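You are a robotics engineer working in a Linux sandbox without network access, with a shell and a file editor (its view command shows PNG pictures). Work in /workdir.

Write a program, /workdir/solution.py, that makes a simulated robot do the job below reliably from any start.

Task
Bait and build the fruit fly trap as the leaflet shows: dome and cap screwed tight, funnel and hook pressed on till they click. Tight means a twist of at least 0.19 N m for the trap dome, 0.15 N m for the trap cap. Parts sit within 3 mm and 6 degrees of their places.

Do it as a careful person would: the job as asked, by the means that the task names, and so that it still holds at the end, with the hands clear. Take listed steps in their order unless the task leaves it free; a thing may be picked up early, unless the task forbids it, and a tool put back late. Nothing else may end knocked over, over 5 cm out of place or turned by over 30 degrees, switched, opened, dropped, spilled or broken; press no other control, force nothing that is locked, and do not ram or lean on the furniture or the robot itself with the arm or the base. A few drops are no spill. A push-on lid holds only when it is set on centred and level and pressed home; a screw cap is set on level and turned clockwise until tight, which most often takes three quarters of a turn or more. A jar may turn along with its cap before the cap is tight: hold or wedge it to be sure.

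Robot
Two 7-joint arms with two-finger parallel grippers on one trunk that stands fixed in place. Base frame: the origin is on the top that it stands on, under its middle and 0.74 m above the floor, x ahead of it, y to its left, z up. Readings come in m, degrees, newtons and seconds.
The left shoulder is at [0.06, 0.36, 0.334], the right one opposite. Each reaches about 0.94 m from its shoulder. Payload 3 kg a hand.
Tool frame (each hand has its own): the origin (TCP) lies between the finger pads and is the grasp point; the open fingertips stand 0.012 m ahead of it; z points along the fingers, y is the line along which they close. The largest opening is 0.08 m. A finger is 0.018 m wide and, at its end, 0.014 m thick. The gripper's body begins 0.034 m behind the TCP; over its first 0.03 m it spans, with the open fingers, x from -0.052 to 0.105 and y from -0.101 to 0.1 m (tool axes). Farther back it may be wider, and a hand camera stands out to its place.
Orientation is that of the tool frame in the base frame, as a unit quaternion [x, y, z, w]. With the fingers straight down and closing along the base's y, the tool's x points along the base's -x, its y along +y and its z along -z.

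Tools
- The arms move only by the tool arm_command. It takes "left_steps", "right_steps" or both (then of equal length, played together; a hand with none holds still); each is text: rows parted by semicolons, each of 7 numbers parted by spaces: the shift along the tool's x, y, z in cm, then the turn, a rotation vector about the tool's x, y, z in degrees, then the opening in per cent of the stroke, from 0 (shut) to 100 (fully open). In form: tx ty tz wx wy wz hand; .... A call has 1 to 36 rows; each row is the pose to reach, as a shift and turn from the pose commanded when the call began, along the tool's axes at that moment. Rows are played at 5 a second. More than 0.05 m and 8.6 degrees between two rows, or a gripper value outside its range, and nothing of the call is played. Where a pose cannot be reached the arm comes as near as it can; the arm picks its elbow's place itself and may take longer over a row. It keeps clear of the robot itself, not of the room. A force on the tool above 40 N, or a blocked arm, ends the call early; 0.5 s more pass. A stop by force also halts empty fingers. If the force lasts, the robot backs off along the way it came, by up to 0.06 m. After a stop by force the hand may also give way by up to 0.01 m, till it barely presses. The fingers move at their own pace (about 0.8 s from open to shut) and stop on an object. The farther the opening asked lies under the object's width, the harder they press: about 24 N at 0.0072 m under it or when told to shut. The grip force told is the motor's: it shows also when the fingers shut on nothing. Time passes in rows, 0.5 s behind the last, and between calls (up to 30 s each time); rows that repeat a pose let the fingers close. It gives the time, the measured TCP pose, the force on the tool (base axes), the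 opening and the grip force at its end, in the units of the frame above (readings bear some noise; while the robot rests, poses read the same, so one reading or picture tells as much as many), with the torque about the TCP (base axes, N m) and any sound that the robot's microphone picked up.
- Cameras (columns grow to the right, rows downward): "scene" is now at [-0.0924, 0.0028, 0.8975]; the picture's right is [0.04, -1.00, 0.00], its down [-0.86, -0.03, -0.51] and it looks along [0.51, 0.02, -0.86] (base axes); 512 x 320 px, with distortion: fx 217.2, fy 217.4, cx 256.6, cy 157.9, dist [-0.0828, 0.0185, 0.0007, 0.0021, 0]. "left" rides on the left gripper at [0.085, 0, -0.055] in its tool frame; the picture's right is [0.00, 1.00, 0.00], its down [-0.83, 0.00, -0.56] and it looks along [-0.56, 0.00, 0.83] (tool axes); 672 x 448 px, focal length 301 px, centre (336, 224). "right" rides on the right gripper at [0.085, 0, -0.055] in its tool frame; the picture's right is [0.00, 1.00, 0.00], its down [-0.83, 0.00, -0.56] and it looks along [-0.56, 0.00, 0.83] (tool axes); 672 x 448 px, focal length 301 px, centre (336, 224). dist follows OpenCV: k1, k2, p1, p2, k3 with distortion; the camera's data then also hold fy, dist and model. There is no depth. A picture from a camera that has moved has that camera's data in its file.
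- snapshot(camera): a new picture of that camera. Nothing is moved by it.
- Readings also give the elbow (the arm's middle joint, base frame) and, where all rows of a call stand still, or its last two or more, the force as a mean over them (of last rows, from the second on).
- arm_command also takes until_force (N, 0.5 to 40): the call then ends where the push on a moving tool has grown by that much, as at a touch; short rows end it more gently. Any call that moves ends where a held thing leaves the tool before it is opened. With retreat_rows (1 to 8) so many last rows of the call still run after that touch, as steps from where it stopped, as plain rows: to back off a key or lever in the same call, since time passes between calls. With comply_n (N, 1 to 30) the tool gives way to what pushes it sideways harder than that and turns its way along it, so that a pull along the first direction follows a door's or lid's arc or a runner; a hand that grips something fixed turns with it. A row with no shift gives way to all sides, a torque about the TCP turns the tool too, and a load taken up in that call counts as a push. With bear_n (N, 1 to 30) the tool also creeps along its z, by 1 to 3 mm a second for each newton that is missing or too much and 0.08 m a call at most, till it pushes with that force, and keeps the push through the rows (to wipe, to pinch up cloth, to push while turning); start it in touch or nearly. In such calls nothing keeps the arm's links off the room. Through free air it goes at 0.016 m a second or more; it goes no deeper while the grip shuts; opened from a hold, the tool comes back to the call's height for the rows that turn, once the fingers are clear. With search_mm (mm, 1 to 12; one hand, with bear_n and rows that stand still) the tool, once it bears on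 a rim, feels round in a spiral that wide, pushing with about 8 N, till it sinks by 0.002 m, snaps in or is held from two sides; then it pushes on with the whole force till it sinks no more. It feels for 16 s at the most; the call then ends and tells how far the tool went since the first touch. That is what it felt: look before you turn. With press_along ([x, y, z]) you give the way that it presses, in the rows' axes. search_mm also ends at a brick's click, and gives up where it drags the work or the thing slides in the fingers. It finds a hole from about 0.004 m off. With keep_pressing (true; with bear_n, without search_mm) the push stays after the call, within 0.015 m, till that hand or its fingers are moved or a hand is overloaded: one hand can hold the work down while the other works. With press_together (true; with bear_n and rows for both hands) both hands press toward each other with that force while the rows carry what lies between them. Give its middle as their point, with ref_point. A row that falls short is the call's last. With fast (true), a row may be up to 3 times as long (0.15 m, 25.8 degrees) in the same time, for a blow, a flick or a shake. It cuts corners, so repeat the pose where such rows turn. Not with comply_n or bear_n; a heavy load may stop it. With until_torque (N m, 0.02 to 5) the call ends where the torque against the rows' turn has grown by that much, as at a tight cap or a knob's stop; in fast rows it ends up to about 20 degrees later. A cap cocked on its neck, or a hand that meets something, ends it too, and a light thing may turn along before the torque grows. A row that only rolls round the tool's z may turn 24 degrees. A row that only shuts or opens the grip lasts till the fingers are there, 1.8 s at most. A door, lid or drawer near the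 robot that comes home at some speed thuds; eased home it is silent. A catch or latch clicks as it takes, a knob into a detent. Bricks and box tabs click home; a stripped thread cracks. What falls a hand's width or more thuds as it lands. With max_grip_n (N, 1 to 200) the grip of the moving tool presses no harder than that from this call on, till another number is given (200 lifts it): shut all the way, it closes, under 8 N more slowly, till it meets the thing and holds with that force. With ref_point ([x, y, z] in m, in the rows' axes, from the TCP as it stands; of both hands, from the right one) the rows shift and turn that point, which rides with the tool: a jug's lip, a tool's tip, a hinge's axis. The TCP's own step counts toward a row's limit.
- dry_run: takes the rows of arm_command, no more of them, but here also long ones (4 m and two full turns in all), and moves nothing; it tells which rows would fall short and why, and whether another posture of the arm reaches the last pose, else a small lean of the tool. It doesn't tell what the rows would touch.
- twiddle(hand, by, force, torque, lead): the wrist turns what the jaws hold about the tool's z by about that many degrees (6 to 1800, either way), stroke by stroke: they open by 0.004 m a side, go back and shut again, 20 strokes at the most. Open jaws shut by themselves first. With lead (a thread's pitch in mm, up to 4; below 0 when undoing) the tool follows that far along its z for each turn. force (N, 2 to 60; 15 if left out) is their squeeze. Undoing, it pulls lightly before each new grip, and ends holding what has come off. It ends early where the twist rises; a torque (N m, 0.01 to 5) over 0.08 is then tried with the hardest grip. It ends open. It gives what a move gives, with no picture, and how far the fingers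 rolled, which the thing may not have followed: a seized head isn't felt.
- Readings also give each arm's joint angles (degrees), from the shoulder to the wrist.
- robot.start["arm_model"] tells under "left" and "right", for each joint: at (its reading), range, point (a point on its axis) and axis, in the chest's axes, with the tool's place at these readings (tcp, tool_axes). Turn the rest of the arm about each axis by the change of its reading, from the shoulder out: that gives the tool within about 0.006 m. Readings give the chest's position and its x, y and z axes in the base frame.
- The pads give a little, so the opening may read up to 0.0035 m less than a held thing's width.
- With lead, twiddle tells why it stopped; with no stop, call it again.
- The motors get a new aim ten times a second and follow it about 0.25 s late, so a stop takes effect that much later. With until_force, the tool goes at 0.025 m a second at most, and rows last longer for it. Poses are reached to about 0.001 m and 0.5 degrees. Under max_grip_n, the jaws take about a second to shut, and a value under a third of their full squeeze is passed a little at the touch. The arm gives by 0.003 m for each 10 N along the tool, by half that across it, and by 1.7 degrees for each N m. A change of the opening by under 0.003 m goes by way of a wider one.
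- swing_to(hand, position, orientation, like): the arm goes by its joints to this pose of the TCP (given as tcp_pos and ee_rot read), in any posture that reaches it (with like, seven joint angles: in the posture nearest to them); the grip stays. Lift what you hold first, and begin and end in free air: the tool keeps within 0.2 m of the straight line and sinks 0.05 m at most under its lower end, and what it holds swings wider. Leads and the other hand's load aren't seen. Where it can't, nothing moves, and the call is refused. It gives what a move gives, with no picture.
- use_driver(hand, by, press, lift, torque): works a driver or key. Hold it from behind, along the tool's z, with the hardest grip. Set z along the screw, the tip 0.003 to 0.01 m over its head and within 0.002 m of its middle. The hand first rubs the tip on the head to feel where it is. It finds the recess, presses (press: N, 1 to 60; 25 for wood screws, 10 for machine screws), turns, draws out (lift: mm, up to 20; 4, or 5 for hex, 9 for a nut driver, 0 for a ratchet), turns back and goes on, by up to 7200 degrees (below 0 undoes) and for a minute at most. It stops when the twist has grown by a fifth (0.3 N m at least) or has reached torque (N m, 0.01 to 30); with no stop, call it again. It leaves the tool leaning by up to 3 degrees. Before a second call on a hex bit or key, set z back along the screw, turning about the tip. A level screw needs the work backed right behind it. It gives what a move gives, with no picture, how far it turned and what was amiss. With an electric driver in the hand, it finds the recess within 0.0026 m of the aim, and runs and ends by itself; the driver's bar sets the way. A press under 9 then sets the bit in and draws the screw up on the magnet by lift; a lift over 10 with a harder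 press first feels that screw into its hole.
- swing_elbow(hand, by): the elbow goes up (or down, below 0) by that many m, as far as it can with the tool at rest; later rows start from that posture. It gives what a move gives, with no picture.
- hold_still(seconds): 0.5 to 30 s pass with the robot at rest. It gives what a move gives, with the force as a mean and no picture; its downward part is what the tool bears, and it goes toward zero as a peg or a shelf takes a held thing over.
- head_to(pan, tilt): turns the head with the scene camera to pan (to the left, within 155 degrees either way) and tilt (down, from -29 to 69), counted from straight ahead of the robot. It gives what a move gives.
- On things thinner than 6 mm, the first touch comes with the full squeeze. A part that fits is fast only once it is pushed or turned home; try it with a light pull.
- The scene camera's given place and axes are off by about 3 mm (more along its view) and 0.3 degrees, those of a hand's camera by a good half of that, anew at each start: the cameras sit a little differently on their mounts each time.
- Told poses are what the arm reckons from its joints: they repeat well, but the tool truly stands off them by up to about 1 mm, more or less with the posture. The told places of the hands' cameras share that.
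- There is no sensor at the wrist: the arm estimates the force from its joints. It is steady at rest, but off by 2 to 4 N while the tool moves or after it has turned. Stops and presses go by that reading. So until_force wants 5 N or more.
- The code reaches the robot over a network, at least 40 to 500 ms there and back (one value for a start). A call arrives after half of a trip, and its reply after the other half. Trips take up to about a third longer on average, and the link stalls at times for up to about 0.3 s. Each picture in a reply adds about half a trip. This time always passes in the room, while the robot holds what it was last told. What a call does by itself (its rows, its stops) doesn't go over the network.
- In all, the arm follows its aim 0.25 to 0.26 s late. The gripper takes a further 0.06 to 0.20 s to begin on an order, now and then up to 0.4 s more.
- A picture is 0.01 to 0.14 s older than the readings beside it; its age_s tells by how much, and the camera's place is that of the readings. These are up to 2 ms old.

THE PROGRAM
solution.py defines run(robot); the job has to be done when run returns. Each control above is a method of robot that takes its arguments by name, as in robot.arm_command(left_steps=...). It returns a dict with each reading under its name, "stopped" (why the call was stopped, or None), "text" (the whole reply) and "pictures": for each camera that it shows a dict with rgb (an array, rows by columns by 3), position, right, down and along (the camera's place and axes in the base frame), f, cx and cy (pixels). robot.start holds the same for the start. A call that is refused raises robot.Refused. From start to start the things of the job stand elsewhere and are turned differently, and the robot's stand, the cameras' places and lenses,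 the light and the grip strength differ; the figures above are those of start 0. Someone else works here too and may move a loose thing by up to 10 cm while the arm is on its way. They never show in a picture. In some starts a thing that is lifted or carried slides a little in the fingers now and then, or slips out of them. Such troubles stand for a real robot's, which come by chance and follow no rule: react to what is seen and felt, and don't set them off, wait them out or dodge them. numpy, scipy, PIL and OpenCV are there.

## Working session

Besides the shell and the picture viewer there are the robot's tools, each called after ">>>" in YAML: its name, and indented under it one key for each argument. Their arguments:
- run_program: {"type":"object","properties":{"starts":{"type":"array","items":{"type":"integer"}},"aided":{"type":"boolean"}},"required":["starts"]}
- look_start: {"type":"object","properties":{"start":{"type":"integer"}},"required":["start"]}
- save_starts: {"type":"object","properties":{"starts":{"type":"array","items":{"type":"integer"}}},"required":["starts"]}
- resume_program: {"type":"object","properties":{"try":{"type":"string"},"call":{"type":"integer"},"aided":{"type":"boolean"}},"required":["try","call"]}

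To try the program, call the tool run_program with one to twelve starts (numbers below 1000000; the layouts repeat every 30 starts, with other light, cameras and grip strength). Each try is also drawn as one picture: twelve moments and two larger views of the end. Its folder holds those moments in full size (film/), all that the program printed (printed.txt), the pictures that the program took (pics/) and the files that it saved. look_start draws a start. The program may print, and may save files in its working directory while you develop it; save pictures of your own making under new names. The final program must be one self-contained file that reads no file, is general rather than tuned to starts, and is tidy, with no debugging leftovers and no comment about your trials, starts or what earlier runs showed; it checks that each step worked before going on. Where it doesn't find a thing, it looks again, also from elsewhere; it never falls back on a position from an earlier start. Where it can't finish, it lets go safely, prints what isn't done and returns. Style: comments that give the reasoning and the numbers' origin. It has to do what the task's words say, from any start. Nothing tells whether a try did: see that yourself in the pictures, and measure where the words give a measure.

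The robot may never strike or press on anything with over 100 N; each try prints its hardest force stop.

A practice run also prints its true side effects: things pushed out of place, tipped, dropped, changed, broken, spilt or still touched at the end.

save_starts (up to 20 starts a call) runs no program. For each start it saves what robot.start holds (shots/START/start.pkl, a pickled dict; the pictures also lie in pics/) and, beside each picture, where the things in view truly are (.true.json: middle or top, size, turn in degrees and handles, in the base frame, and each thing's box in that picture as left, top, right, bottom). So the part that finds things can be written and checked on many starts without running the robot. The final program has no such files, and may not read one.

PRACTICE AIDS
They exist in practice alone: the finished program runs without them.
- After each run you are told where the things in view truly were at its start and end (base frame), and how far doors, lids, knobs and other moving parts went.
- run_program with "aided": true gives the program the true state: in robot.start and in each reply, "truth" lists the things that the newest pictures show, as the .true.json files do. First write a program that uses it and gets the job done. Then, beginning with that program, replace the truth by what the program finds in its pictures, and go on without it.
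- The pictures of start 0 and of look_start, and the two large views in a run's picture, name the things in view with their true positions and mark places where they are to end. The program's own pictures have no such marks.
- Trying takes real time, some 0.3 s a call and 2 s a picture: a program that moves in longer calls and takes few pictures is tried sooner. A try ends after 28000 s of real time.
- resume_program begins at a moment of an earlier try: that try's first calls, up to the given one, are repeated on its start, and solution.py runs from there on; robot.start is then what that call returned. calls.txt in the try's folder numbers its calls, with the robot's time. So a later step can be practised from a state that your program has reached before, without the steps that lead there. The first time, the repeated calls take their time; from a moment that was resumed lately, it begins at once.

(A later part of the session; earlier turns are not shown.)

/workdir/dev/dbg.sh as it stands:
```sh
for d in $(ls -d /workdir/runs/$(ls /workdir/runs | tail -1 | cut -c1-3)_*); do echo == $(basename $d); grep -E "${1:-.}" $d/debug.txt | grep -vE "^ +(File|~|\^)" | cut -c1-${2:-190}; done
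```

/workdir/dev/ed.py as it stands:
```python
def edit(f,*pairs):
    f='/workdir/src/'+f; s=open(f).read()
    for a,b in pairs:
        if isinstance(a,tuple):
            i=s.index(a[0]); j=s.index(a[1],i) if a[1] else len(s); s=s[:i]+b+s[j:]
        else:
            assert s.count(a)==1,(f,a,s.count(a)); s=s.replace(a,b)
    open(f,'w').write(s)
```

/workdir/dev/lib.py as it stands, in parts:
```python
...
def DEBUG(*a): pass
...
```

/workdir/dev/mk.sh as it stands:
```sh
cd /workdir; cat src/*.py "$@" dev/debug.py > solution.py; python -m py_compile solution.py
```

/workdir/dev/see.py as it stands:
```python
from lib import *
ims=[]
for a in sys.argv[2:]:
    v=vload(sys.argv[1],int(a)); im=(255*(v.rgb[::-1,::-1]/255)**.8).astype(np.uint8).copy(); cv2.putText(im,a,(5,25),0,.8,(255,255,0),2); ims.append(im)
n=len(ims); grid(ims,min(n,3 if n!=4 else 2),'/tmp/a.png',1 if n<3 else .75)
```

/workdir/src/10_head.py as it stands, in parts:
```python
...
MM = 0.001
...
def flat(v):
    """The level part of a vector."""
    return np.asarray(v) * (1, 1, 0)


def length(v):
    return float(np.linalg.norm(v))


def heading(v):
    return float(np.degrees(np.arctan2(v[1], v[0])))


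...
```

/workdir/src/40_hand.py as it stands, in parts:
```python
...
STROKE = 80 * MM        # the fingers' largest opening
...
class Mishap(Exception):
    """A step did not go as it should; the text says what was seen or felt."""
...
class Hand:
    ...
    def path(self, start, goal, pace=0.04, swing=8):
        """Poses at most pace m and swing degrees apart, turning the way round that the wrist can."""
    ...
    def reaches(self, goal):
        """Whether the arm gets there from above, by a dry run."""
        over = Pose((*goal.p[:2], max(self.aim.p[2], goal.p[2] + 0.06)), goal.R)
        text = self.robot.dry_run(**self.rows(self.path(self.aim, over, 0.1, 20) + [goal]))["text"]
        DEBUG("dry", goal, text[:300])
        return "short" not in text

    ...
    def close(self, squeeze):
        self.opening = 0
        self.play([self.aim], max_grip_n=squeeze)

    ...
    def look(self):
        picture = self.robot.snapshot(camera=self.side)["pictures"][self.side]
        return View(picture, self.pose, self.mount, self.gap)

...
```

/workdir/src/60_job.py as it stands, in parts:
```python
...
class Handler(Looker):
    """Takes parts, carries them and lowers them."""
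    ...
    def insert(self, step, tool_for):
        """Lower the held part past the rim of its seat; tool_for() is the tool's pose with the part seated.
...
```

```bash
            beside = np.cross(y, end.axis) * np.sign(np.round(np.cross(y, end.axis) @ R[:, 2], 1))
            tool = Pose(end(Z * height) - PAD * R[:, 2] - 4 * MM * beside, R)
            lift = max(level + 1.5 * MM - tool(hand_points(width + 20 * MM))[:, 2].min(), 0)
            if lift < 3.5 * MM:
                hold = (tool + Z * lift).inverse() @ end
                lean = (setting_down(shape, hold) @ hold).tilt
                yield Grasp(tool + Z * lift, width, (0.3 * lean + 0.1 * abs(pitch) + 20 * abs(y[2])) * MM)

    def choose(self, shape, grasps):
        """The best of the grasps that the hand has room to come down to, or None."""
        hand, pose, options = self.hand, self.bench.things[shape], []
        for grasp, spare in product(grasps, (30 * MM, 12 * MM, 6 * MM)):
            opening = grasp.width + spare
            way = [grasp.tool + Z * up for up in (0, 0.012, 0.03)]
            room = min(self.fits(tool, opening, shape) for tool in way)
            if room > 0 and all(shape.distance(pose.local(tool(hand_points(opening)))) > 2 * MM for tool in way):
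                merit = min(room, 15 * MM) + 5 * min(room, 4 * MM) + spare / 4 - grasp.cost
                options.append((merit, replace(grasp, opening=opening)))
        options = [grasp for _, grasp in sorted(options, key=rating_of, reverse=True)]
        return next((grasp for grasp in options[:40] if hand.reaches(grasp.tool)), None)

    def take(self, step, grasp):
        """Grip the part. It is looked at from above and again between the fingers, as it may be moved any time."""
        shape, hand, bench = step.shape, self.hand, self.bench
        pose, others = bench.things[shape], bench.others(shape, FIXTURE)
        clear = pose(shape.corners)[:, 2].max() + 22 * MM - grasp.tool.p[2]
        hand.open(grasp.opening)
        bench.travel(hand, grasp.tool + Z * (clear + 0.03))
        view = hand.look()
        rating, seen = home_in([view], shape, pose, (X, Y), 10 * MM, LEVEL, others)
        DEBUG("over", shape, rating, seen, grasp.tool, heading(grasp.tool.R[:, 1]) - 90, grasp.opening / MM)
        if rating < 0.7 * SEEN:
            raise Mishap("it is not where it was")
        bench.things[shape], tool = seen, grasp.tool + (seen.p - pose.p)
        before = bench.room(grasp.tool(hand_points(grasp.opening)), shape)
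        self.follow(view, shape)
        if bench.room(tool(hand_points(grasp.opening)), shape) < min(before - 1.5 * MM, 4 * MM):
            raise Mishap("something stands in the hand's way")
        hand.move_exactly(tool + Z * clear)
        if hand.feel(-Z * clear, 9) and hand.pose.p[2] > tool.p[2] + 1.5 * MM:
            raise Mishap("the fingers met something on their way down")
        view = hand.look()
        rating, pose = home_in([view], shape, seen, (X, Y), 4 * MM, LEVEL, others)
        DEBUG("at", shape, rating, pose, (pose.p - seen.p) / MM)
        if rating < 0.25 or length(pose.p - seen.p) > 3 * MM:
            raise Mishap("it is not between the fingers")
        hand.close(step.squeeze)
        DEBUG("gap", (hand.gap - grasp.width) / MM)
        if not -4.2 * MM < hand.gap - grasp.width < 2 * MM:     # the pads and their grooves give a little
            hand.open(grasp.opening)
            raise Mishap("the fingers did not close on it")
        hand.load, hand.hold = shape, view.tool.inverse() @ pose
        hand.hold += -Y * hand.hold(shape.middle)[1]    # the fingers have centred it
        holder = bench.things.get(HOLDERS.get(shape))
        if holder and length(flat(holder.p - pose.p)) < 8 * MM and pose.tilt < 7:
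            bench.things[HOLDERS[shape]] = holder + flat(pose.p - holder.p)

    def lift(self):
        """Slowly and straight up, out of a holder if the part is in one."""
        self.bench.things.pop(self.hand.load)
        self.hand.move(self.hand.aim + Z * 0.02, 0.007)

    def check_hold(self):
        """See how the part sits in the fingers now: as it was taken, slid, or also swivelled between the pads.

        A freer fit always rates a little higher, so it is believed only if it rates clearly higher.
        """
        hand, shape = self.hand, self.hand.load
        views = [hand.look()]
        tool = views[0].tool
        x, y, z = tool.R.T
        taken = tool @ hand.hold
        fits = [(0, home_in(views, shape, taken, (X, Y), MM, LEVEL))]
        if shape is TABLET:     # its speckles blur its edges: only a clear slide shows
            fits = [(0, (fits[0][1][0], taken)), (0.12, home_in(views, shape, taken, (Z,), 10 * MM, (slide(Z),)))]
        else:
            slides = [slide(x), slide(y), slide(z)]
            for angles, motions in (((0,), slides), (range(-32, 33, 4), slides + [swivel(y, tool(Z * PAD))])):
                poses = [taken.turned(turn(y, degrees), tool(Z * PAD)) for degrees in angles]
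                rough = ranked(views, shape, poses, (x, z), 11 * MM, 1.2 * MM)[0][1]
                match = home_in(views, shape, rough, (x, y, z), MM, motions)
                swivelled = angle(match[1].axis, taken.axis)
                fits.append((0.04 + min(0.02 * swivelled, 0.04 + 0.005 * swivelled), match))
        rating, pose = max(fits, key=lambda fit: fit[1][0] - fit[0])[1]
        DEBUG("held", shape, rating, pose, (pose.p - taken.p) / MM, [round(float(f[1][0]), 2) for f in fits])
        if rating < 0.2:
            raise Mishap("it is not seen in the fingers as it was taken")
        hand.hold = tool.inverse() @ pose

    def foot(self):
        """The height of the held part's foot over the board."""
        return self.hand.pose(self.hand.hold.p)[2] - BOARD

    def insert(self, step, tool_for):
        """Lower the held part past the rim of its seat; tool_for() is the tool's pose with the part seated.

        If it lands on the rim, it is lifted and tried round about; dragging it there could tip the trap,
        which only stands in its fixture.
        """
        hand = self.hand
        above = Z * (max(step.mouth, 54 * MM) + 14 * MM - step.seat)    # the funnel's top is at 54 mm
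        self.bench.travel(hand, tool_for() + above)
        self.check_hold()
        self.trap_views, heard = None, len(self.sounds)
        hand.move_exactly(tool_for() + above)
        entry = Z * (step.mouth + 3 * MM - step.seat)
        if hand.feel(entry - above, 9) and self.foot() > step.mouth + 4 * MM:
            raise Mishap("it meets something over its place")

        def is_in():
            # Under the push that ends a touch, the hand reads up to 2.5 mm lower than the rim.
            return "snap" in self.sounds[heard:] or self.foot() < max(step.mouth - 4 * MM, step.release + 1.2 * MM)

        for offset in [np.zeros(3), *ring(1.1 * MM, 0, 6), *ring(2.2 * MM, 0, 10)]:
            hand.move_exactly(tool_for() + entry + offset, 0.008)
            touched = hand.feel(Z * (step.release - self.foot()))
            DEBUG("down", touched, self.foot() / MM)
            if not is_in() and not offset.any():
                self.check_hold()
            if is_in():
                return
            hand.move(hand.aim + Z * (step.mouth + 2 * MM - self.foot()), 0.008)
        raise Mishap("it does not go in")

    def let_go(self, opening):
        """Open, and draw back half way between straight up and along the fingers, clear of both sides."""
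        hand = self.hand
        if hand.load:
            self.bench.things[hand.load] = hand.pose @ hand.hold
        hand.open(opening)
        hand.move(hand.aim + 0.05 * unit(Z - hand.aim.axis), 0.008)
        hand.move(hand.aim + Z * 0.02)
        hand.open(STROKE)

    def put_down(self, step):
        """Stand the held part on a free spot of the board, or the hook in its holder."""
        shape, hand, bench = step.shape, self.hand, self.bench
        self.check_hold()
        low = setting_down(shape, hand.hold)
        lean = (low @ hand.hold).tilt
        holder = bench.things.get(HOLDERS[HOOK]) if shape is HOOK and lean < 15 else None
        around = np.vstack([ring(shape.radius, BOARD + z, 12) for z in (0.005, 0.03)])
        spots = [flat(holder.p)] if holder else [
            spot for spot in bench.spots(0.03, -0.07)
            if not hand.strain(spot) and length(spot - bench.frame.p) > 0.13 + shape.radius
            and bench.room(spot + around) > 25 * MM]
        options = []
        for spot, yaw in product(sorted(spots, key=lambda s: length(s - hand.aim.p))[:25], range(0, 360, 20)):
            tool = Pose(spot, turn(Z, yaw)) @ low
            room = min(self.fits(tool + back * unit(Z - tool.axis), hand.gap + 0.04) for back in (0, 0.05))
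            # If it cannot be stood up with this grasp, a quarter turn lets the hand take it the other way round.
            wanted = 100 if lean > 45 and hand.hold.axis[0] < 0 else 0
            if room > (2 if holder else 8) * MM:
                effort = abs(abs(hand.twist(tool)) - wanted) * 0.1 * MM + 0.05 * length(spot - hand.aim.p)
                options.append((min(room, 20 * MM) - effort, tool))
        tools = [tool for _, tool in sorted(options, key=rating_of, reverse=True)]
        tool = next((tool for tool in tools[:60] if hand.reaches(tool)), None)
        if tool is None:
            raise Mishap("there is no free place to put it down")
        DEBUG("put", tool, heading(tool.R[:, 1]) - 90, lean)
        if holder:
            in_holder = replace(step, mouth=HOLDERS[HOOK].height, seat=2 * MM, release=3 * MM)
            self.insert(in_holder, lambda: Pose(holder.p + Z * 2 * MM - tool.R @ hand.hold.p, tool.R))
        else:
            bench.travel(hand, tool + Z * 0.015)
            hand.feel(-Z * 0.0155, 6)
        self.let_go(hand.gap + 0.04)


def setting_down(shape, hold):
    """The tool's pose that puts a held part on the board at the origin, as upright as the hand's bulk allows."""
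    upright = np.degrees(np.arctan2(hold.axis[0], -hold.axis[2]))
    points = hand_points(2 * shape.radius)
    for pitch in np.linspace(np.clip(upright, -60, 70), 0, 20):
        tool = shape.resting(attitude(0, pitch) @ hold.R, np.zeros(3)) @ hold.inverse()
        if tool(points)[:, 2].min() > BOARD + 1.5 * MM:
            break
    return tool + Z * max(BOARD + MM - tool(points)[:, 2].min(), 0)


class Builder(Handler):
    """Works through the leaflet."""

    def __init__(self, robot):
        super().__init__(robot)
        self.troubles = Mishap, robot.Refused

    def tool_for(self, step, seat):
        """The tool's pose that brings the held part upright to its seat."""
        hand = self.hand
        if step.shape is HOOK:
            return seat @ hand.hold.inverse()
        if step.shape is TABLET:
            R = attitude(heading(seat.R[:, 0]), step.pitch)
        else:       # as it is held, if the wrist can then still turn a quarter clockwise
            easy = hand.easy_yaw(seat.p)
            R = attitude(easy + np.clip(wrap(heading(hand.aim.R[:, 1]) - 90 - easy), -40 if step.thread else -130, 130))
            R = turn_onto(R @ hand.hold.axis, Z) @ R
        return Pose(seat.p - R @ hand.hold.p, R)

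    def clicked(self):
        return self.sounds[-1:] == ["snap"]

    def press(self, step):
        """Push till the click is heard; about 5 N do it. The arm gives by 0.3 mm for each newton."""
        for force in (12, 20, 30):
            self.hand.feel(Z * (step.seat - force * 0.4 * MM - self.foot()), force)
            DEBUG("press", self.foot() / MM, self.clicked())
            if self.clicked():
                return
        raise Mishap("no click was heard")

    def screw(self, step, seat):
        """Turn clockwise, stroke by stroke, till the part twice holds more torque than the task asks for.

        The torque reading has an unknown offset that changes whenever the arm moves. Opening the fingers
        does not move it, so the drop in the reading then is the torque that the part was holding.
        """
        hand = self.hand
        rise = np.clip(self.foot() + MM, step.seat, step.release) - step.seat
        start = Pose(seat.p + Z * (rise + step.grip + PAD), attitude(heading(hand.aim.R[:, 1]) - 90))
        full = 360 * rise / step.thread
        self.bench.things[step.shape] = seat
        turned, proofs = 0, 0
        while turned < full + 500:
            stroke = 95 if turned < full else 25 if proofs else 50
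            sink = step.thread * (min(turned + stroke, full) - min(turned, full)) / 360
            shares = np.linspace(0, 1, 13 if stroke > 25 else 7)[1:]
            poses = [hand.aim.turned(turn(Z, -stroke * s), seat.p) + -Z * sink * s for s in shares]
            hand.play(poses, **({} if turned else {"bear_n": 4}))      # the push starts the thread
            turned += stroke
            held = hand.torque()
            hand.open(step.width + 14 * MM)
            held -= hand.torque()
            DEBUG("screw", turned, held)
            proofs += turned > full and held > step.torque + 0.07      # the margin is that difference's noise
            if proofs == 2:
                return
            hand.move(start + -Z * step.thread * min(turned, full) / 360)
            hand.close(step.squeeze)
        raise Mishap("it does not get tight")

    def attempt(self, step):
        """Go on with a step from where its part is. False if that only moved it to a better place."""
        shape, bench = step.shape, self.bench
        pose = bench.things[shape]
        self.employ(pose.p)
        hand, seat = self.hand, self.find_seat(step)
        placed = length(flat(pose(shape.middle) - seat.p)) < 4.5 * MM and pose.tilt < 7
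        placed = placed and pose.p[2] - BOARD < max(step.release + 2 * MM, step.seat + 5 * MM * step.clicks)
        if not placed:
            grasp = self.choose(shape, self.upright_grasps(step, pose, seat))
            detour = None if grasp else self.choose(shape, self.any_grasps(step, pose))
            if not grasp and not detour:
                raise Mishap("the hand has no room to take it")
            self.take(step, grasp or detour)
            self.lift()
            if detour:
                self.put_down(step)
                return False
            self.insert(step, lambda: self.tool_for(step, seat))
        elif step.clicks or step.thread:
            yaw = heading(pose.R[:, 0]) if shape is HOOK else hand.easy_yaw(seat.p) + 40
            yaw += 180 * (abs(wrap(yaw - hand.easy_yaw(seat.p))) > 90)
            tool = Pose(flat(seat.p) + Z * (pose.p[2] + step.grip + PAD), attitude(yaw))
            self.take(step, Grasp(tool, step.width, 0, step.width + step.spare))
            self.trap_views = None
        if step.clicks:
            self.press(step)
        if step.thread:
            self.screw(step, seat)
        if step.clicks or step.thread or not placed:
            self.let_go(step.width + step.spare)
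        pose = self.seated(step, seat)
        # A quarter turn short leaves a thread 0.9 mm high; if it was tightened anew, that was the measure's error.
        if pose is None or pose.p[2] - seat.p[2] > (0.9 * MM if step.thread and not placed else 3.5 * MM):
            raise Mishap("it is not seen down in its place")
        if step.clicks and not self.clicked():
            raise Mishap("it was heard to come off again")
        return True

    def recover(self, step):
        """Get the working hand empty and clear, and note where its part was last."""
        hand, bench = self.hand, self.bench
        self.trap_views = None
        if hand is None:
            return
        if hand.load and hand.gap > MM:
            if length(flat(hand.pose(hand.hold.p) - bench.frame.p)) < 5 * MM and self.foot() < step.release + MM:
                self.let_go(step.width + step.spare)    # it may be fast there, and would lift the trap
            else:
                bench.things.pop(hand.load, None)
                hand.move(hand.aim + Z * 0.02, 0.007)
                self.put_down(step)
        else:
            if hand.load:
                bench.things[hand.load], hand.load = hand.pose @ hand.hold, None
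            hand.move(hand.aim + Z * np.clip(0.3 - hand.aim.p[2], 0, 0.07), 0.01)
            hand.open(STROKE)

    def fit(self, step, unsure=False):
        """One step of the leaflet. After a mishap it goes on from wherever the part then is."""
        name = step.shape.name
        if step.clicks:
            self.sounds.clear()
        # One picture may show the hook's bow edge-on, so its turn is always measured from several sides.
        unsure, upset = unsure or step.shape is HOOK or step.shape not in self.bench.things, False
        for _ in range(12):
            try:
                if upset:
                    self.recover(step)
                if unsure:
                    self.find(step)
                if self.attempt(step):
                    print(f"The {name} is in place.")
                    return
                unsure, upset = True, False
            except self.troubles as trouble:
                print(f"The {name}: {trouble}.")
                unsure = upset = True
        raise Lost(f"the {name} did not get into its place")

    def build(self):
        step = STEPS[0]
        try:
            self.survey()
            for step in STEPS:
                if step.shape is DOME and not self.clicked():   # a finger has knocked the funnel loose
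                    self.fit(STEPS[0], unsure=True)
                self.fit(step)
                self.built.append(step.shape)
            print("The trap is baited and built.")
        except (Lost, *self.troubles) as trouble:
            missing = ", ".join(step.shape.name for step in STEPS if step.shape not in self.built)
            print(f"Stopping, as {trouble}. Not done: {missing}.")
            with suppress(*self.troubles):
                self.recover(step)
        if self.hand:
            with suppress(*self.troubles):
                self.park(self.hand)


def run(robot):
    Builder(robot).build()
E
python - <<'E'
import sys; sys.path.insert(0,'/workdir/dev')
from ed import edit
edit('10_head.py',("from dataclasses import dataclass","from contextlib import suppress\nfrom dataclasses import dataclass, replace"))
edit('40_hand.py',("def attitude(",'''class Lost(Exception):
    """Trying again will not help."""


def attitude('''))
E
sh dev/mk.sh
```

```text
(no output)
```

>>> run_program:
  starts: [3,4]
  aided: true

```text
start 3: the program ran to its end; ended at 664 s after 347 calls; force stops 0; side effects: none; picture: runs/019_start3/film.png
truly, at the start (base frame, m): lure basket middle [0.305, -0.11, 0.033], turned -90.0 degrees; lure stick middle [0.405, -0.11, 0.031], turned -90.0 degrees; entry funnel middle [0.305, 0.2, 0.026], turned -90.0 degrees; trap dome middle [0.385, 0.33, 0.052], turned -90.0 degrees; trap cap middle [0.325, -0.21, 0.027], turned -90.0 degrees; hanging hook middle [0.425, -0.23, 0.051], turned -90.0 degrees; fly trap leaflet middle [0.641, 0.025, 0.133], turned -91.0 degrees; trap bowl middle [0.345, 0.04, 0.033], turned -90.0 degrees; fly trap board middle [0.345, 0.04, 0.01], turned -90.0 degrees
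truly, at the end (base frame, m): yeast tablet middle [0.31, 0.039, 0.021], turned -74.0 degrees; entry funnel middle [0.345, 0.04, 0.044], turned -90.0 degrees; trap dome middle [0.345, 0.04, 0.094], turned -1.0 degrees; trap cap middle [0.345, 0.04, 0.147], turned 175.0 degrees; hanging hook middle [0.345, 0.04, 0.197], turned -90.0 degrees; folded orange t-shirt middle [0.343, 0.658, 0.029], turned -89.0 degrees; folded orange t-shirt middle [0.337, 0.663, 0.01], turned -91.0 degrees; orange t-shirt middle [0.643, 0.674, 0.05], its own corners (two of the hem, then the upper outer ends) [[0.74, 0.632, 0.006], [0.709, 0.65, 0.005], [0.74, 0.714, 0.034], [0.739, 0.7, 0.008]], the middle of its top edge [0.587, 0.695, 0.085], 12% lying open; laundry tub middle [0.639, 0.68, 0.04], turned -90.0 degrees

start 4: the program ran to its end; ended at 551 s after 319 calls; force stops 0; side effects: none; picture: runs/019_start4/film.png
truly, at the start (base frame, m): lure basket middle [0.305, -0.11, 0.033], turned -90.0 degrees; lure stick middle [0.405, -0.11, 0.031], turned -90.0 degrees; entry funnel middle [0.305, 0.2, 0.026], turned -90.0 degrees; trap dome middle [0.385, 0.33, 0.052], turned -90.0 degrees; trap cap middle [0.325, -0.21, 0.027], turned -90.0 degrees; hanging hook middle [0.425, -0.23, 0.051], turned -90.0 degrees; fly trap leaflet middle [0.641, 0.029, 0.133], turned -89.0 degrees; trap bowl middle [0.345, 0.04, 0.033], turned -90.0 degrees; fly trap board middle [0.345, 0.04, 0.01], turned -90.0 degrees
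truly, at the end (base frame, m): yeast tablet middle [0.308, 0.039, 0.021], turned -76.0 degrees; entry funnel middle [0.345, 0.039, 0.044], turned -90.0 degrees; trap dome middle [0.345, 0.039, 0.094], turned -1.0 degrees; trap cap middle [0.345, 0.039, 0.147], turned 176.0 degrees; hanging hook middle [0.345, 0.039, 0.197], turned -92.0 degrees; folded orange t-shirt middle [0.343, 0.658, 0.029], turned -89.0 degrees; folded orange t-shirt middle [0.337, 0.663, 0.01], turned -91.0 degrees; orange t-shirt middle [0.643, 0.674, 0.05], its own corners (two of the hem, then the upper outer ends) [[0.74, 0.632, 0.006], [0.709, 0.65, 0.005], [0.74, 0.714, 0.034], [0.739, 0.7, 0.008]], the middle of its top edge [0.587, 0.695, 0.085], 12% lying open; laundry tub middle [0.639, 0.68, 0.04], turned -90.0 degrees
```

```bash
cd /workdir && grep -vE " (screw|survey|guide|gap|press|down) " runs/019_start3/debug.txt | cut -c1-200; grep -E "PRINT|!|measure|scan|follow" runs/019_start4/debug.txt | cut -c1-150
```

```text
16 v4 48s well -0.80 0.68
17 v4 48s dry [303.3 199.   23. ] tilt 180 every row is in reach
20 v5 54s over funnel 0.72 [305.6 200.1   8. ] ERR[0.6 0.1 0. ] [303.3 199.   23. ] tilt 180 ERR[ -1.7  -1.  -21. ] 45.00 70.40
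26 v6 64s at funnel 0.74 [305.  199.9   8. ] ERR[ 0.  -0.1  0. ] [-0.5 -0.2  0. ]
30 v7 72s held funnel 0.73 [345.8  38.9  76. ] ERR[-0.2 -1.1  0. ] ttilt 1 [-0.1 -0.4  0. ] [0.73, 0.76, 0.69]
46 v9 97s seated funnel 0.60 [345.8  40.2  26.6] ERR[0.6 0.2 0.6] [0.4 0.2 0.6] 0.61
46 v9 97s PRINT The funnel is in place.
47 v9 97s dry [410.3 196.7  28. ] tilt 160 every row is in reach
50 v10 103s over tablet 0.76 [405.4 199.6   8. ] ERR[ 0.4 -0.4  0. ] [410.3 196.7  28. ] tilt 160 ERR[ 2.3 -2.5  2.6] -15.00 48.00
56 v11 110s at tablet 0.71 [405.2 199.9   8. ] ERR[ 0.2 -0.1  0. ] [-0.2  0.3  0. ]
60 v12 119s held tablet 0.68 [309.5  40.4  74.9] ERR[-0.5 -0.6 -0.1] [0. 0. 0.] [0.68, 0.64]
79 v14 151s seated tablet 0.61 [309.4  39.8  12.6] ERR[0.4 0.8 0.6] [-0.3 -0.9  0.6] 0.00
79 v14 151s PRINT The tablet is in place.
89 v17 173s dry [382.9 328.4  88. ] tilt 180 every row is in reach
92 v18 179s over dome 0.61 [384.9 329.8   8. ] ERR[-0.1 -0.2 -0.1] [382.9 328.4  88. ] tilt 180 ERR[-2.1 -1.6 -7.9] 0.00 67.80
98 v19 188s at dome 0.52 [385.2 330.4   8. ] ERR[ 0.2  0.4 -0.1] [0.4 0.5 0. ]
102 v20 197s held dome 0.45 [345.4  40.1  75.3] ERR[ 0.4  0.1 -0.8] [0.1 0.1 0. ] [0.45, 0.47, 0.47]
148 v22 280s seated dome 0.63 [345.   40.2  50.3] ERR[0.1 0.2 0.2] [0.2 0.1 0.3] 0.15
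148 v22 280s PRINT The dome is in place.
149 v22 280s dry [ 306.  -110.3   61. ] tilt 180 every row is in reach
152 v23 285s over basket 0.83 [ 304.8 -109.8    8. ] ERR[-0.2  0.2  0. ] [ 306.  -110.3   61. ] tilt 180 ERR[ 1.  -0.3  3. ] 15.00 59.20
158 v24 293s at basket 0.75 [ 304.9 -109.4    8. ] ERR[-0.1  0.6  0. ] [0.1 0.4 0. ]
162 v25 301s held basket 0.85 [345.6  40.3 152.3] ERR[ 0.7  0.2 -0.7] ttilt 1 [0.7 0.5 0. ] [0.85, 0.85, 0.86]
177 v27 327s seated basket 0.78 [345.8  39.5 100.5] ERR[ 0.5 -0.3  0.5] [ 0.6 -0.7  0.5] 0.87
177 v27 327s PRINT The basket is in place.
178 v27 327s dry [ 406.9 -109.4   53. ] tilt 180 every row is in reach
181 v28 334s over stick 0.81 [ 404.7 -109.1    8. ] ERR[-0.3  0.9 -0.5] [ 406.9 -109.4   53. ] tilt 180 ERR[ 1.9  0.6 -0.5] -15.00 51.00
187 v29 342s at stick 0.77 [ 404.8 -109.2    8. ] ERR[-0.2  0.8 -0.5] [ 0.1 -0.2  0. ]
191 v30 351s held stick 0.81 [346.3  39.3 160.5] ERR[ 0.3  0.3 -0. ] [ 0.6 -0.2 -3.2] [0.52, 0.81, 0.8]
206 v32 375s seated stick 0.95 [344.9  38.9 105.3] ERR[-0.3  0.2  0.8] [-0.3 -1.   1.3] 0.89
206 v32 375s PRINT The stick is in place.
207 v32 375s dry [ 326.2 -211.2   28. ] tilt 180 every row is in reach
210 v33 381s over cap 0.79 [ 324.9 -209.5    8. ] ERR[-0.1  0.5 -0. ] [ 326.2 -211.2   28. ] tilt 180 ERR[  1.2  -1.2 -18. ] 0.00 74.60
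216 v34 390s at cap 0.00 [ 322.1 -211.3    8. ] ERR[ 73.1 -64.3  -0. ] [-2.7 -1.8  0. ]
216 v34 390s PRINT The cap: it is not between the fingers.
224 v37 405s measure cap 0.00 [ 324.5 -209.1    8. ] ERR[ 75.5 -62.1  -0. ] 0.01
227 v38 422s scan cap 0.78 [ 249.3 -147.5    8. ] ERR[ 0.3 -0.5  0. ] True
233 v41 434s measure cap 0.79 [ 249.3 -146.6    8. ] ERR[ 0.3  0.4 -0. ] -0.68
239 v43 454s dry [ 249.3 -146.6   28. ] tilt 180 every row is in reach
242 v44 459s over cap 0.83 [ 248.8 -146.7    8. ] ERR[-0.2  0.3 -0. ] [ 249.3 -146.6   28. ] tilt 180 ERR[  0.3   0.4 -18. ] 0.00 74.60
248 v45 468s at cap 0.75 [ 248.6 -146.4    8. ] ERR[-0.4  0.6 -0. ] [-0.3  0.3  0. ]
252 v46 477s held cap 0.74 [346.8  40.1 153. ] ERR[0.7 0.2 0. ] [ 1.3 -0.  -0.9] [0.7, 0.74, 0.73]
304 v48 574s seated cap 0.82 [344.9  39.8 128.6] ERR[-0.1 -0.1  0.6] [-0.4 -0.1  0.6] 0.12
304 v48 574s PRINT The cap is in place.
311 v51 591s measure hook 0.78 [ 425.2 -230.1   10. ] ERR[ 0.2 -0.1 -0.3] 89.43
316 v53 605s dry [ 425.2 -230.1   90. ] tilt 180 every row is in reach
319 v54 615s over hook 0.81 [ 425.3 -229.9   10. ] ERR[ 0.3  0.1 -0.3] [ 425.2 -230.1   90. ] tilt 180 ERR[ 0.2 -0.1 -1.7] 89.43 35.00
325 v55 623s at hook 0.69 [ 425.2 -229.9   10. ] ERR[ 0.2  0.1 -0.3] [-0.2  0.   0. ]
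330 v56 634s held hook 0.81 [346.   39.5 179.5] ERR[ 0.   0.5 -0.8] [0.2 0.1 0. ] [0.81, 0.81, 0.82]
346 v58 658s seated hook 0.74 [345.1  39.3 157.6] ERR[-0.1 -0.7  1.3] [-0.1 -0.2  1.6] 0.31
346 v58 658s PRINT The hook is in place.
346 v58 658s PRINT The trap is baited and built.
46 v9 92s PRINT The funnel is in place.
79 v14 140s PRINT The tablet is in place.
143 v22 254s PRINT The dome is in place.
174 v27 301s PRINT The basket is in place.
206 v32 347s PRINT The stick is in place.
279 v37 471s PRINT The cap is in place.
286 v40 488s measure hook 0.76 [ 424.9 -229.6   10. ] ERR[-0.1  0.4 -0.3] 90.20
318 v47 546s PRINT The hook is in place.
318 v47 546s PRINT The trap is baited and built.
```

```bash
cd /workdir && cat > dev/drop.py <<'E'


# ---- development only: let each part fall once on its way
_DROP = dict(done=set(), rng=None, near=False, only=None)
_insert = Handler.insert
def _dropping_insert(self, step, tool_for):
    hand = self.hand
    if _DROP['rng'] is None:
        _DROP['rng'] = np.random.default_rng(int(np.asarray(hand.robot.start['pictures']['left']['rgb']).sum()))
    rng = _DROP['rng']
    if step.shape in _DROP['done'] or (_DROP['only'] and step.shape.name not in _DROP['only']):
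        return _insert(self, step, tool_for)
    _DROP['done'].add(step.shape)
    play = hand.play
    def cut(poses, **o):
        del hand.play
        d = np.array([length(flat(p.p - self.bench.frame.p)) for p in poses])
        ok = np.nonzero(d < 0.08 if _DROP['near'] else d > 0.085 + step.shape.radius)[0]
        k = rng.choice(ok[:-3] if _DROP['near'] else ok)
        rows = hand.rows(poses[:k + 1] + [poses[k]] * 2); key = list(rows)[0]; r = rows[key].split('; ')[-36:]
        r[-3:] = [' '.join(x.split()[:6] + ['%.1f' % (100 * (hand.gap + 0.012) / STROKE)]) for x in r[-3:]]
        hand.reply = hand.robot.arm_command(**{key: '; '.join(r)}); hand.aim = poses[k]
        play([poses[k] + Z * 0.03]); hand.close(22)
        DEBUG('DROP', step.shape, poses[k] @ hand.hold)
        raise Mishap('dropped for the test')
    hand.play = cut
    return _insert(self, step, tool_for)
Handler.insert = _dropping_insert
E
python - <<'E'
import sys; sys.path.insert(0,'/workdir/dev')
from ed import edit
edit('40_hand.py',('''        DEBUG("dry", goal, text[:300])
        return "short" not in text''','''        DEBUG("dry", goal, text[:300]) if "every row" not in text else 0
        return "every row is in reach" in text'''))
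edit('60_job.py',('seen, grasp.tool, heading(grasp.tool.R[:, 1]) - 90, grasp.opening / MM)','seen, "yaw", heading(grasp.tool.R[:, 1]) - 90, "pitch", np.degrees(np.arcsin(grasp.tool.R[2, 0])), grasp.opening / MM)'))
E
sh dev/mk.sh dev/drop.py
```

```text
(no output)
```

>>> run_program:
  starts: [10,11,12]
  aided: true

```text
start 10: the program ran to its end; ended at 1020 s after 535 calls; force stops 0; side effects: none; picture: runs/020_start10/film.png
truly, at the start (base frame, m): yeast tablet middle [0.405, 0.2, 0.017], turned -90.0 degrees; lure basket middle [0.305, -0.11, 0.033], turned -90.0 degrees; lure stick middle [0.405, -0.11, 0.031], turned -90.0 degrees; entry funnel middle [0.305, 0.2, 0.026], turned -90.0 degrees; trap dome middle [0.385, 0.33, 0.052], turned -90.0 degrees; trap cap middle [0.325, -0.21, 0.027], turned -90.0 degrees; hanging hook middle [0.425, -0.23, 0.051], turned -90.0 degrees; fly trap leaflet middle [0.648, 0.002, 0.133], turned -90.0 degrees; trap bowl middle [0.345, 0.04, 0.033], turned -90.0 degrees; fly trap board middle [0.345, 0.04, 0.01], turned -90.0 degrees; orange t-shirt middle [0.644, 0.674, 0.05], its own corners (two of the hem, then the upper outer ends) [[0.741, 0.631, 0.006], [0.709, 0.649, 0.005], [0.74, 0.714, 0.034], [0.739, 0.7, 0.008]], the middle of its top edge [0.587, 0.694, 0.085], 12% lying open; laundry tub middle [0.639, 0.68, 0.04], turned -90.0 degrees
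truly, at the end (base frame, m): yeast tablet middle [0.31, 0.042, 0.021], turned -121.0 degrees; entry funnel middle [0.345, 0.04, 0.044], turned -91.0 degrees; trap dome middle [0.345, 0.04, 0.094], turned 1.0 degrees; trap cap middle [0.345, 0.04, 0.147], turned 180.0 degrees; hanging hook middle [0.345, 0.04, 0.197], turned -92.0 degrees; folded orange t-shirt middle [0.344, 0.658, 0.029], turned -89.0 degrees; folded orange t-shirt middle [0.338, 0.663, 0.01], turned -91.0 degrees; orange t-shirt middle [0.644, 0.674, 0.05], its own corners (two of the hem, then the upper outer ends) [[0.741, 0.631, 0.006], [0.709, 0.649, 0.005], [0.74, 0.714, 0.034], [0.739, 0.7, 0.008]], the middle of its top edge [0.587, 0.694, 0.085], 12% lying open; laundry tub middle [0.639, 0.68, 0.04], turned -90.0 degrees

start 11: the program ran to its end; ended at 1557 s after 815 calls; force stops 0; side effects: none; picture: runs/020_start11/film.png
truly, at the start (base frame, m): yeast tablet middle [0.405, 0.2, 0.017], turned -90.0 degrees; lure basket middle [0.305, -0.11, 0.033], turned -90.0 degrees; lure stick middle [0.405, -0.11, 0.031], turned -90.0 degrees; entry funnel middle [0.305, 0.2, 0.026], turned -90.0 degrees; trap dome middle [0.385, 0.33, 0.052], turned -90.0 degrees; trap cap middle [0.325, -0.21, 0.027], turned -90.0 degrees; hanging hook middle [0.425, -0.23, 0.051], turned -90.0 degrees; fly trap leaflet middle [0.643, 0.043, 0.133], turned -91.0 degrees; trap bowl middle [0.345, 0.04, 0.033], turned -90.0 degrees; fly trap board middle [0.345, 0.04, 0.01], turned -90.0 degrees
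truly, at the end (base frame, m): yeast tablet middle [0.31, 0.043, 0.021], turned -147.0 degrees; entry funnel middle [0.345, 0.041, 0.044], turned -90.0 degrees; trap dome middle [0.345, 0.041, 0.094], turned 0.0 degrees; trap cap middle [0.345, 0.041, 0.147], turned 113.0 degrees; hanging hook middle [0.438, -0.371, 0.014], turned 35.0 degrees; folded orange t-shirt middle [0.343, 0.658, 0.029], turned -89.0 degrees; folded orange t-shirt middle [0.337, 0.663, 0.01], turned -91.0 degrees; orange t-shirt middle [0.643, 0.674, 0.05], its own corners (two of the hem, then the upper outer ends) [[0.74, 0.632, 0.006], [0.709, 0.65, 0.005], [0.74, 0.714, 0.034], [0.739, 0.7, 0.008]], the middle of its top edge [0.587, 0.695, 0.085], 12% lying open; laundry tub middle [0.639, 0.68, 0.04], turned -90.0 degrees

start 12: the program ran to its end; ended at 1312 s after 618 calls; force stops 0; side effects: none; picture: runs/020_start12/film.png
truly, at the start (base frame, m): yeast tablet middle [0.405, 0.2, 0.017], turned -90.0 degrees; lure basket middle [0.305, -0.11, 0.033], turned -90.0 degrees; lure stick middle [0.405, -0.11, 0.031], turned -90.0 degrees; entry funnel middle [0.305, 0.2, 0.026], turned -90.0 degrees; trap dome middle [0.385, 0.33, 0.052], turned -90.0 degrees; trap cap middle [0.325, -0.21, 0.027], turned -90.0 degrees; hanging hook middle [0.425, -0.23, 0.051], turned -90.0 degrees; fly trap leaflet middle [0.639, 0.032, 0.133], turned -91.0 degrees; trap bowl middle [0.345, 0.04, 0.033], turned -90.0 degrees; fly trap board middle [0.345, 0.04, 0.01], turned -90.0 degrees; orange t-shirt middle [0.643, 0.674, 0.05], its own corners (two of the hem, then the upper outer ends) [[0.74, 0.632, 0.006], [0.709, 0.65, 0.005], [0.74, 0.714, 0.034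], [0.739, 0.7, 0.008]], the middle of its top edge [0.587, 0.695, 0.085], 12% lying open
truly, at the end (base frame, m): yeast tablet middle [0.309, 0.04, 0.021], turned -74.0 degrees; entry funnel middle [0.345, 0.041, 0.044], turned -90.0 degrees; trap dome middle [0.345, 0.041, 0.094], turned -1.0 degrees; trap cap middle [0.345, 0.041, 0.147], turned 177.0 degrees; hanging hook middle [0.345, 0.041, 0.197], turned -90.0 degrees; folded orange t-shirt middle [0.343, 0.658, 0.029], turned -89.0 degrees; folded orange t-shirt middle [0.337, 0.663, 0.01], turned -91.0 degrees; orange t-shirt middle [0.643, 0.674, 0.05], its own corners (two of the hem, then the upper outer ends) [[0.74, 0.632, 0.006], [0.709, 0.65, 0.005], [0.74, 0.714, 0.034], [0.739, 0.7, 0.008]], the middle of its top edge [0.587, 0.695, 0.085], 12% lying open; laundry tub middle [0.639, 0.68, 0.04], turned -90.0 degrees
```

```bash
cd /workdir; cat > dev/rec.sh <<'E'
sh /workdir/dev/dbg.sh "${1:-PRINT|!|measure|follow|DROP|put|Error|dry}" 400 | grep -vE "is in place|dropped for the test|thud" | sed -E 's/  +/ /g; s/\[ /[/g; s/ [0-9]+s / /; s/([0-9]{2,})\.[0-9]*/\1/g' | cut -c1-${2:-130}
E
sh dev/rec.sh
```

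```text
== 020_start10
31 v6 DROP funnel [304 199 76 ] ERR[-2.5 1.6 68 ]
41 v10 measure funnel 0.64 [307 198 8. ] ERR[0.3 0.6 0. ] 0.41
94 v19 DROP tablet [375 152 76 ] ERR[-3.4 -7.4 68 ]
104 v23 measure tablet 0.69 [379 160 8. ] ERR[0.6 0.1 0. ] -0.10
160 v35 DROP dome [379 291 76 ] ERR[-1.2 -6.5 67]
170 v39 measure dome 0.64 [381 298 8. ] ERR[0.3 -0. -0.1] -2.79
183 v43 ! ['stopped in row 4 (left hand): the held thing left the tool; the commanded pose is now the measured one']
183 v43 PRINT The dome: the left arm stopped: stopped in row 4 (left hand): the held thing left the tool; the commanded pose is no
191 v46 measure dome 0.63 [381 297 8. ] ERR[-0.3 0.5 -0.1] -2.42
260 v55 DROP basket [304 -110 98] ERR[-0.5 0.7 90]
270 v59 measure basket 0.75 [305 -110 8. ] ERR[0.7 0.4 0. ] -0.36
311 v68 DROP stick [404 -109 66] ERR[-0.3 0.3 58]
321 v72 measure stick 0.80 [405 -109 53 ] tilt 180 ERR[0.4 0.4 -0.5] -175
373 v81 DROP cap [327 -171 164 ] ERR[-2.7 -2.4 156 ]
375 v82 PRINT The cap: it is not seen in the fingers as it was taken.
385 v86 measure cap 0.71 [330 -168 8. ] ERR[0.7 0.2 -0. ] -0.59
469 v96 measure hook 0.72 [425 -230 10 ] ERR[0. -0.1 -0.3] 90
488 v100 DROP hook [387 -103 180 ] ERR[0.6 -4.2 170]
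498 v104 measure hook 0.66 [387 -98 8.3] ERR[0.3 -0.3 -0.9] 90
534 v111 PRINT The trap is baited and built.
== 020_start11
28 v6 DROP funnel [305 199 76 ] ERR[1.1 -0.3 68 ]
30 v7 PRINT The funnel: it is not seen in the fingers as it was taken.
40 v11 measure funnel 0.73 [304 199 8. ] ERR[0.7 -0.3 0. ] 0.51
90 v20 DROP tablet [366 135 76 ] ERR[-5.7 -8.4 68 ]
100 v24 measure tablet 0.64 [372 144 8. ] ERR[0.5 0.1 0. ] -0.06
156 v36 DROP dome [376 271 76 ] ERR[-1.1 -10 67]
158 v37 PRINT The dome: it is not seen in the fingers as it was taken.
168 v41 measure dome 0.56 [377 281 8. ] ERR[-0.2 -0.7 -0.1] -0.85
246 v50 DROP basket [305 -110 134] ERR[-0. -0.3 126]
256 v54 measure basket 0.80 [304 -110 8. ] ERR[-0.4 -0.3 0. ] -1.17
304 v63 DROP stick [405 -110 47] ERR[0.1 -0.4 38]
314 v67 measure stick 0.83 [405 -110 53 ] tilt 180 ERR[0.1 -0.3 -0.5] 177
361 v76 DROP cap [324 -210 105] ERR[0.6 0.5 97]
364 v77 put [283 -185 31] tilt 155 -100 0.11
377 v80 measure cap 0.16 [333 -195 31] tilt 86 ERR[-8.6 0.6 5.8] -105
386 v84 measure cap 0.81 [335 -214 8. ] ERR[0.1 -0.2 0. ] -0.87
476 v95 measure hook 0.76 [425 -230 10 ] ERR[0. -0.1 -0.3] 89
494 v99 DROP hook [419 -211 180 ] ERR[38 26 206] ttilt 95
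504 v103 measure hook 0.70 [410 -209 17] tilt 95 ERR[0.4 -0.1 -0.1] ttilt 95 134
522 v108 put [418 -307 32] tilt 121 -240 35
535 v111 measure hook 0.71 [414 -308 17] tilt 95 ERR[0.2 -0. -0.1] ttilt 95 -143
549 v114 put [419 -339 35] tilt 121 -240 21
562 v117 measure hook 0.20 [424 -359 10 ] ERR[-17 18 36] ttilt 95 138
571 v121 measure hook 0.31 [428 -365 -5.9] tilt 9 ERR[-8. 8.9 20] ttilt 95 -42
578 v124 measure hook 0.64 [413 -349 17] tilt 95 ERR[0.1 0.1 -0.1] ttilt 95 -134
592 v127 put [414 -329 36] tilt 117 -240 53
605 v130 measure hook 0.68 [411 -324 17] tilt 95 ERR[0.5 0.2 -0.1] ttilt 95 -149
618 v133 put [418 -336 31] tilt 121 -240 32
631 v136 measure hook 0.69 [417 -335 17] tilt 95 ERR[-0.4 -0.3 -0.1] ttilt 95 -147
645 v139 put [418 -336 33] tilt 121 -240 35
658 v142 measure hook 0.71 [415 -336 17] tilt 95 ERR[-0.7 -0.1 -0.1] ttilt 95 -144
671 v145 put [417 -336 32] tilt 121 -240 36
684 v148 measure hook 0.71 [414 -336 17] tilt 95 ERR[-0.6 -0.1 -0.1] ttilt 95 -145
698 v151 put [418 -336 33] tilt 121 -240 32
699 v151 ! ['stopped in row 9 (right hand): the held thing left the tool; the commanded pose is now the measured one']
699 v151 PRINT The hook: the right arm stopped: stopped in row 9 (right hand): the held thing left the tool; the commanded pose is
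708 v154 measure hook 0.70 [412 -337 17] tilt 95 ERR[-0.2 -0.2 -0.1] ttilt 95 -143
727 v159 put [418 -336 33] tilt 121 -240 32
740 v162 measure hook 0.70 [414 -339 17] tilt 95 ERR[-0.1 0.5 -0.1] ttilt 95 -145
751 v165 put [417 -335 33] tilt 121 -240 36
764 v168 measure hook 0.70 [416 -336 17] tilt 95 ERR[-0.1 -0.2 -0.1] ttilt 95 -147
778 v171 put [418 -336 31] tilt 121 -240 32
791 v174 measure hook 0.70 [417 -335 17] tilt 95 ERR[0.1 -0.3 -0.1] ttilt 95 -148
805 v177 put [418 -336 31] tilt 121 -240 32
811 v177 PRINT Stopping, as the hook did not get into its place. Not done: hook.
== 020_start12
28 v6 DROP funnel [318 147 76 ] ERR[1.4 -4. 68 ]
30 v7 PRINT The funnel: it is not seen in the fingers as it was taken.
40 v11 measure funnel 0.71 [317 151 8. ] ERR[0.2 0.2 0. ] 0.61
88 v20 DROP tablet [405 200 59] ERR[0.1 -0.7 51]
98 v24 measure tablet 0.65 [404 201 26 ] tilt 180 ERR[-0.2 0.1 0. ] 168
160 v36 DROP dome [366 194 76 ] ERR[0.7 -7.3 67]
170 v40 measure dome 0.67 [365 201 8. ] ERR[-0.3 -0.2 -0.1] 0.16
246 v49 DROP basket [309 -91 152 ] ERR[2.3 6.6 136 ]
256 v53 measure basket 0.82 [307 -97 16] ERR[0.3 0.1 0.4] 118
308 v62 DROP stick [391 -76 164 ] ERR[-1.6 -0.3 155]
318 v66 measure stick 0.87 [393 -75 8. ] ERR[-0. 0.4 -0.5] 0.36
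324 v68 dry [393 -75 53 ] tilt 180 left hand would fall short: row 10, 11, 12, 13, 14, 15, 16 (row 10: the arm would meet the robo
325 v68 dry [393 -75 53 ] tilt 180 left hand would fall short: row 10, 11, 12, 13, 14, 15 (row 10: the arm would meet the robot's 
326 v68 dry [393 -75 53 ] tilt 180 left hand would fall short: row 10, 11, 12, 13, 14 (row 10: the arm would meet the robot's body
327 v68 dry [393 -75 53 ] tilt 180 left hand would fall short: row 10, 11, 12, 13, 14, 15, 16 (row 10: the arm would meet the robo
370 v75 DROP cap [323 -210 47] ERR[-1.1 -0. 39]
372 v76 PRINT The cap: it is not seen in the fingers as it was taken.
382 v80 measure cap 0.81 [324 -209 8. ] ERR[-0.6 0.3 -0. ] -0.32
460 v90 measure hook 0.77 [425 -230 10 ] ERR[0.2 -0.2 -0.3] 90
479 v94 DROP hook [425 -229 180 ] ERR[-10 -5.6 164] ttilt 19
489 v98 measure hook 0.30 [427 -227 10 ] ERR[-8.1 -3.9 -5.3] ttilt 19 149
496 v101 measure hook 0.41 [425 -230 18] tilt 18 ERR[0.6 -0.6 0.9] ttilt 19 -33
505 v105 measure hook 0.09 [444 42 17] tilt 95 ERR[-30 254 -42] ttilt 19 107
512 v108 measure hook 0.16 [345 -56 17] tilt 95 ERR[-115 135 -42] ttilt 19 -38
523 v113 measure hook 0.41 [426 -229 17] tilt 15 ERR[-0.9 -0.3 0.9] ttilt 19 132
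530 v116 measure hook 0.22 [424 -226 18] tilt 24 ERR[3.7 -8.5 0.2] ttilt 19 -37
538 v120 measure hook 0.14 [375 -16 10 ] ERR[-60 208 -5.3] ttilt 19 -175
545 v123 measure hook 0.46 [425 -230 17] tilt 17 ERR[0.6 -1.5 0.6] ttilt 19 127
561 v128 put [428 -225 91] tilt 175 60 0.00
582 v132 measure hook 0.79 [425 -230 10 ] ERR[0.9 -0.2 -0.3] 60
617 v139 PRINT The trap is baited and built.
```

```bash
cd /workdir && awk '$1>=504 && $1<=606' runs/020_start11/debug.txt | grep -E "over|at |gap|held" | sed -E 's/  +/ /g' | cut -c1-170; grep -h -B1 " gap " runs/019*/debug.txt | grep -v '^--' | awk '{printf "%s ", $5}'; cd dev; python see.py 020_start11 106 107 108 114
```

```text
512 v106 985s over hook 0.70 [ 410.7 -209.6 17.4] tilt 95 ERR[ 0.7 -0. -0.1] ttilt 95 yaw 44.46 pitch 0.00 43.80
518 v107 992s at hook 0.46 [ 410.9 -209.6 17.4] tilt 95 ERR[ 0.9 0. -0.1] ttilt 95 [0.2 0. 0. ]
519 v107 995s gap -1.10
521 v108 996s held hook 0.52 [ 411.1 -208.9 37.4] tilt 95 ERR[ 1.2 0.7 -1.2] ttilt 93 [ 0.6 -0.1 0. ] [0.52, 0.52, 0.6]
539 v112 1036s over hook 0.63 [ 414.2 -307.9 17.4] tilt 95 ERR[ 0.2 0.4 -0.1] ttilt 95 yaw -233.83 pitch -15.00 43.80
545 v113 1043s at hook 0.64 [ 415. -308.9 17.4] tilt 95 ERR[ 0.9 -0.7 -0.1] ttilt 95 [ 0.7 -1.1 0. ]
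546 v113 1046s gap -0.80
548 v114 1047s held hook 0.49 [ 413.2 -305.6 36.3] tilt 95 ERR[-0.8 1.6 -1.2] ttilt 94 [-1.3 2.6 -1.1] [0.42, 0.49, 0.23]
582 v125 1137s over hook 0.62 [ 413.1 -349.1 17.4] tilt 95 ERR[ 0. 0.4 -0.1] ttilt 95 yaw -224.57 pitch 15.00 43.80
588 v126 1144s at hook 0.41 [ 413.5 -349.1 17.4] tilt 95 ERR[ 0.4 0.4 -0.1] ttilt 95 [ 0.3 -0. 0. ]
589 v126 1146s gap -0.80
591 v127 1148s held hook 0.59 [ 411. -348.6 31.5] tilt 101 ERR[-0.6 0.2 -0.2] ttilt 109 [-1.7 0.8 -5.4] [0.31, 0.52, 0.59]
funnel -0.60 tablet -0.70 dome -0.10 basket -1.00 stick -0.90 cap -0.10 hook 0.10 funnel -0.70 tablet -0.80 dome 0.00 basket -1.00 stick -1.00 cap -0.10 hook 0.10 
```

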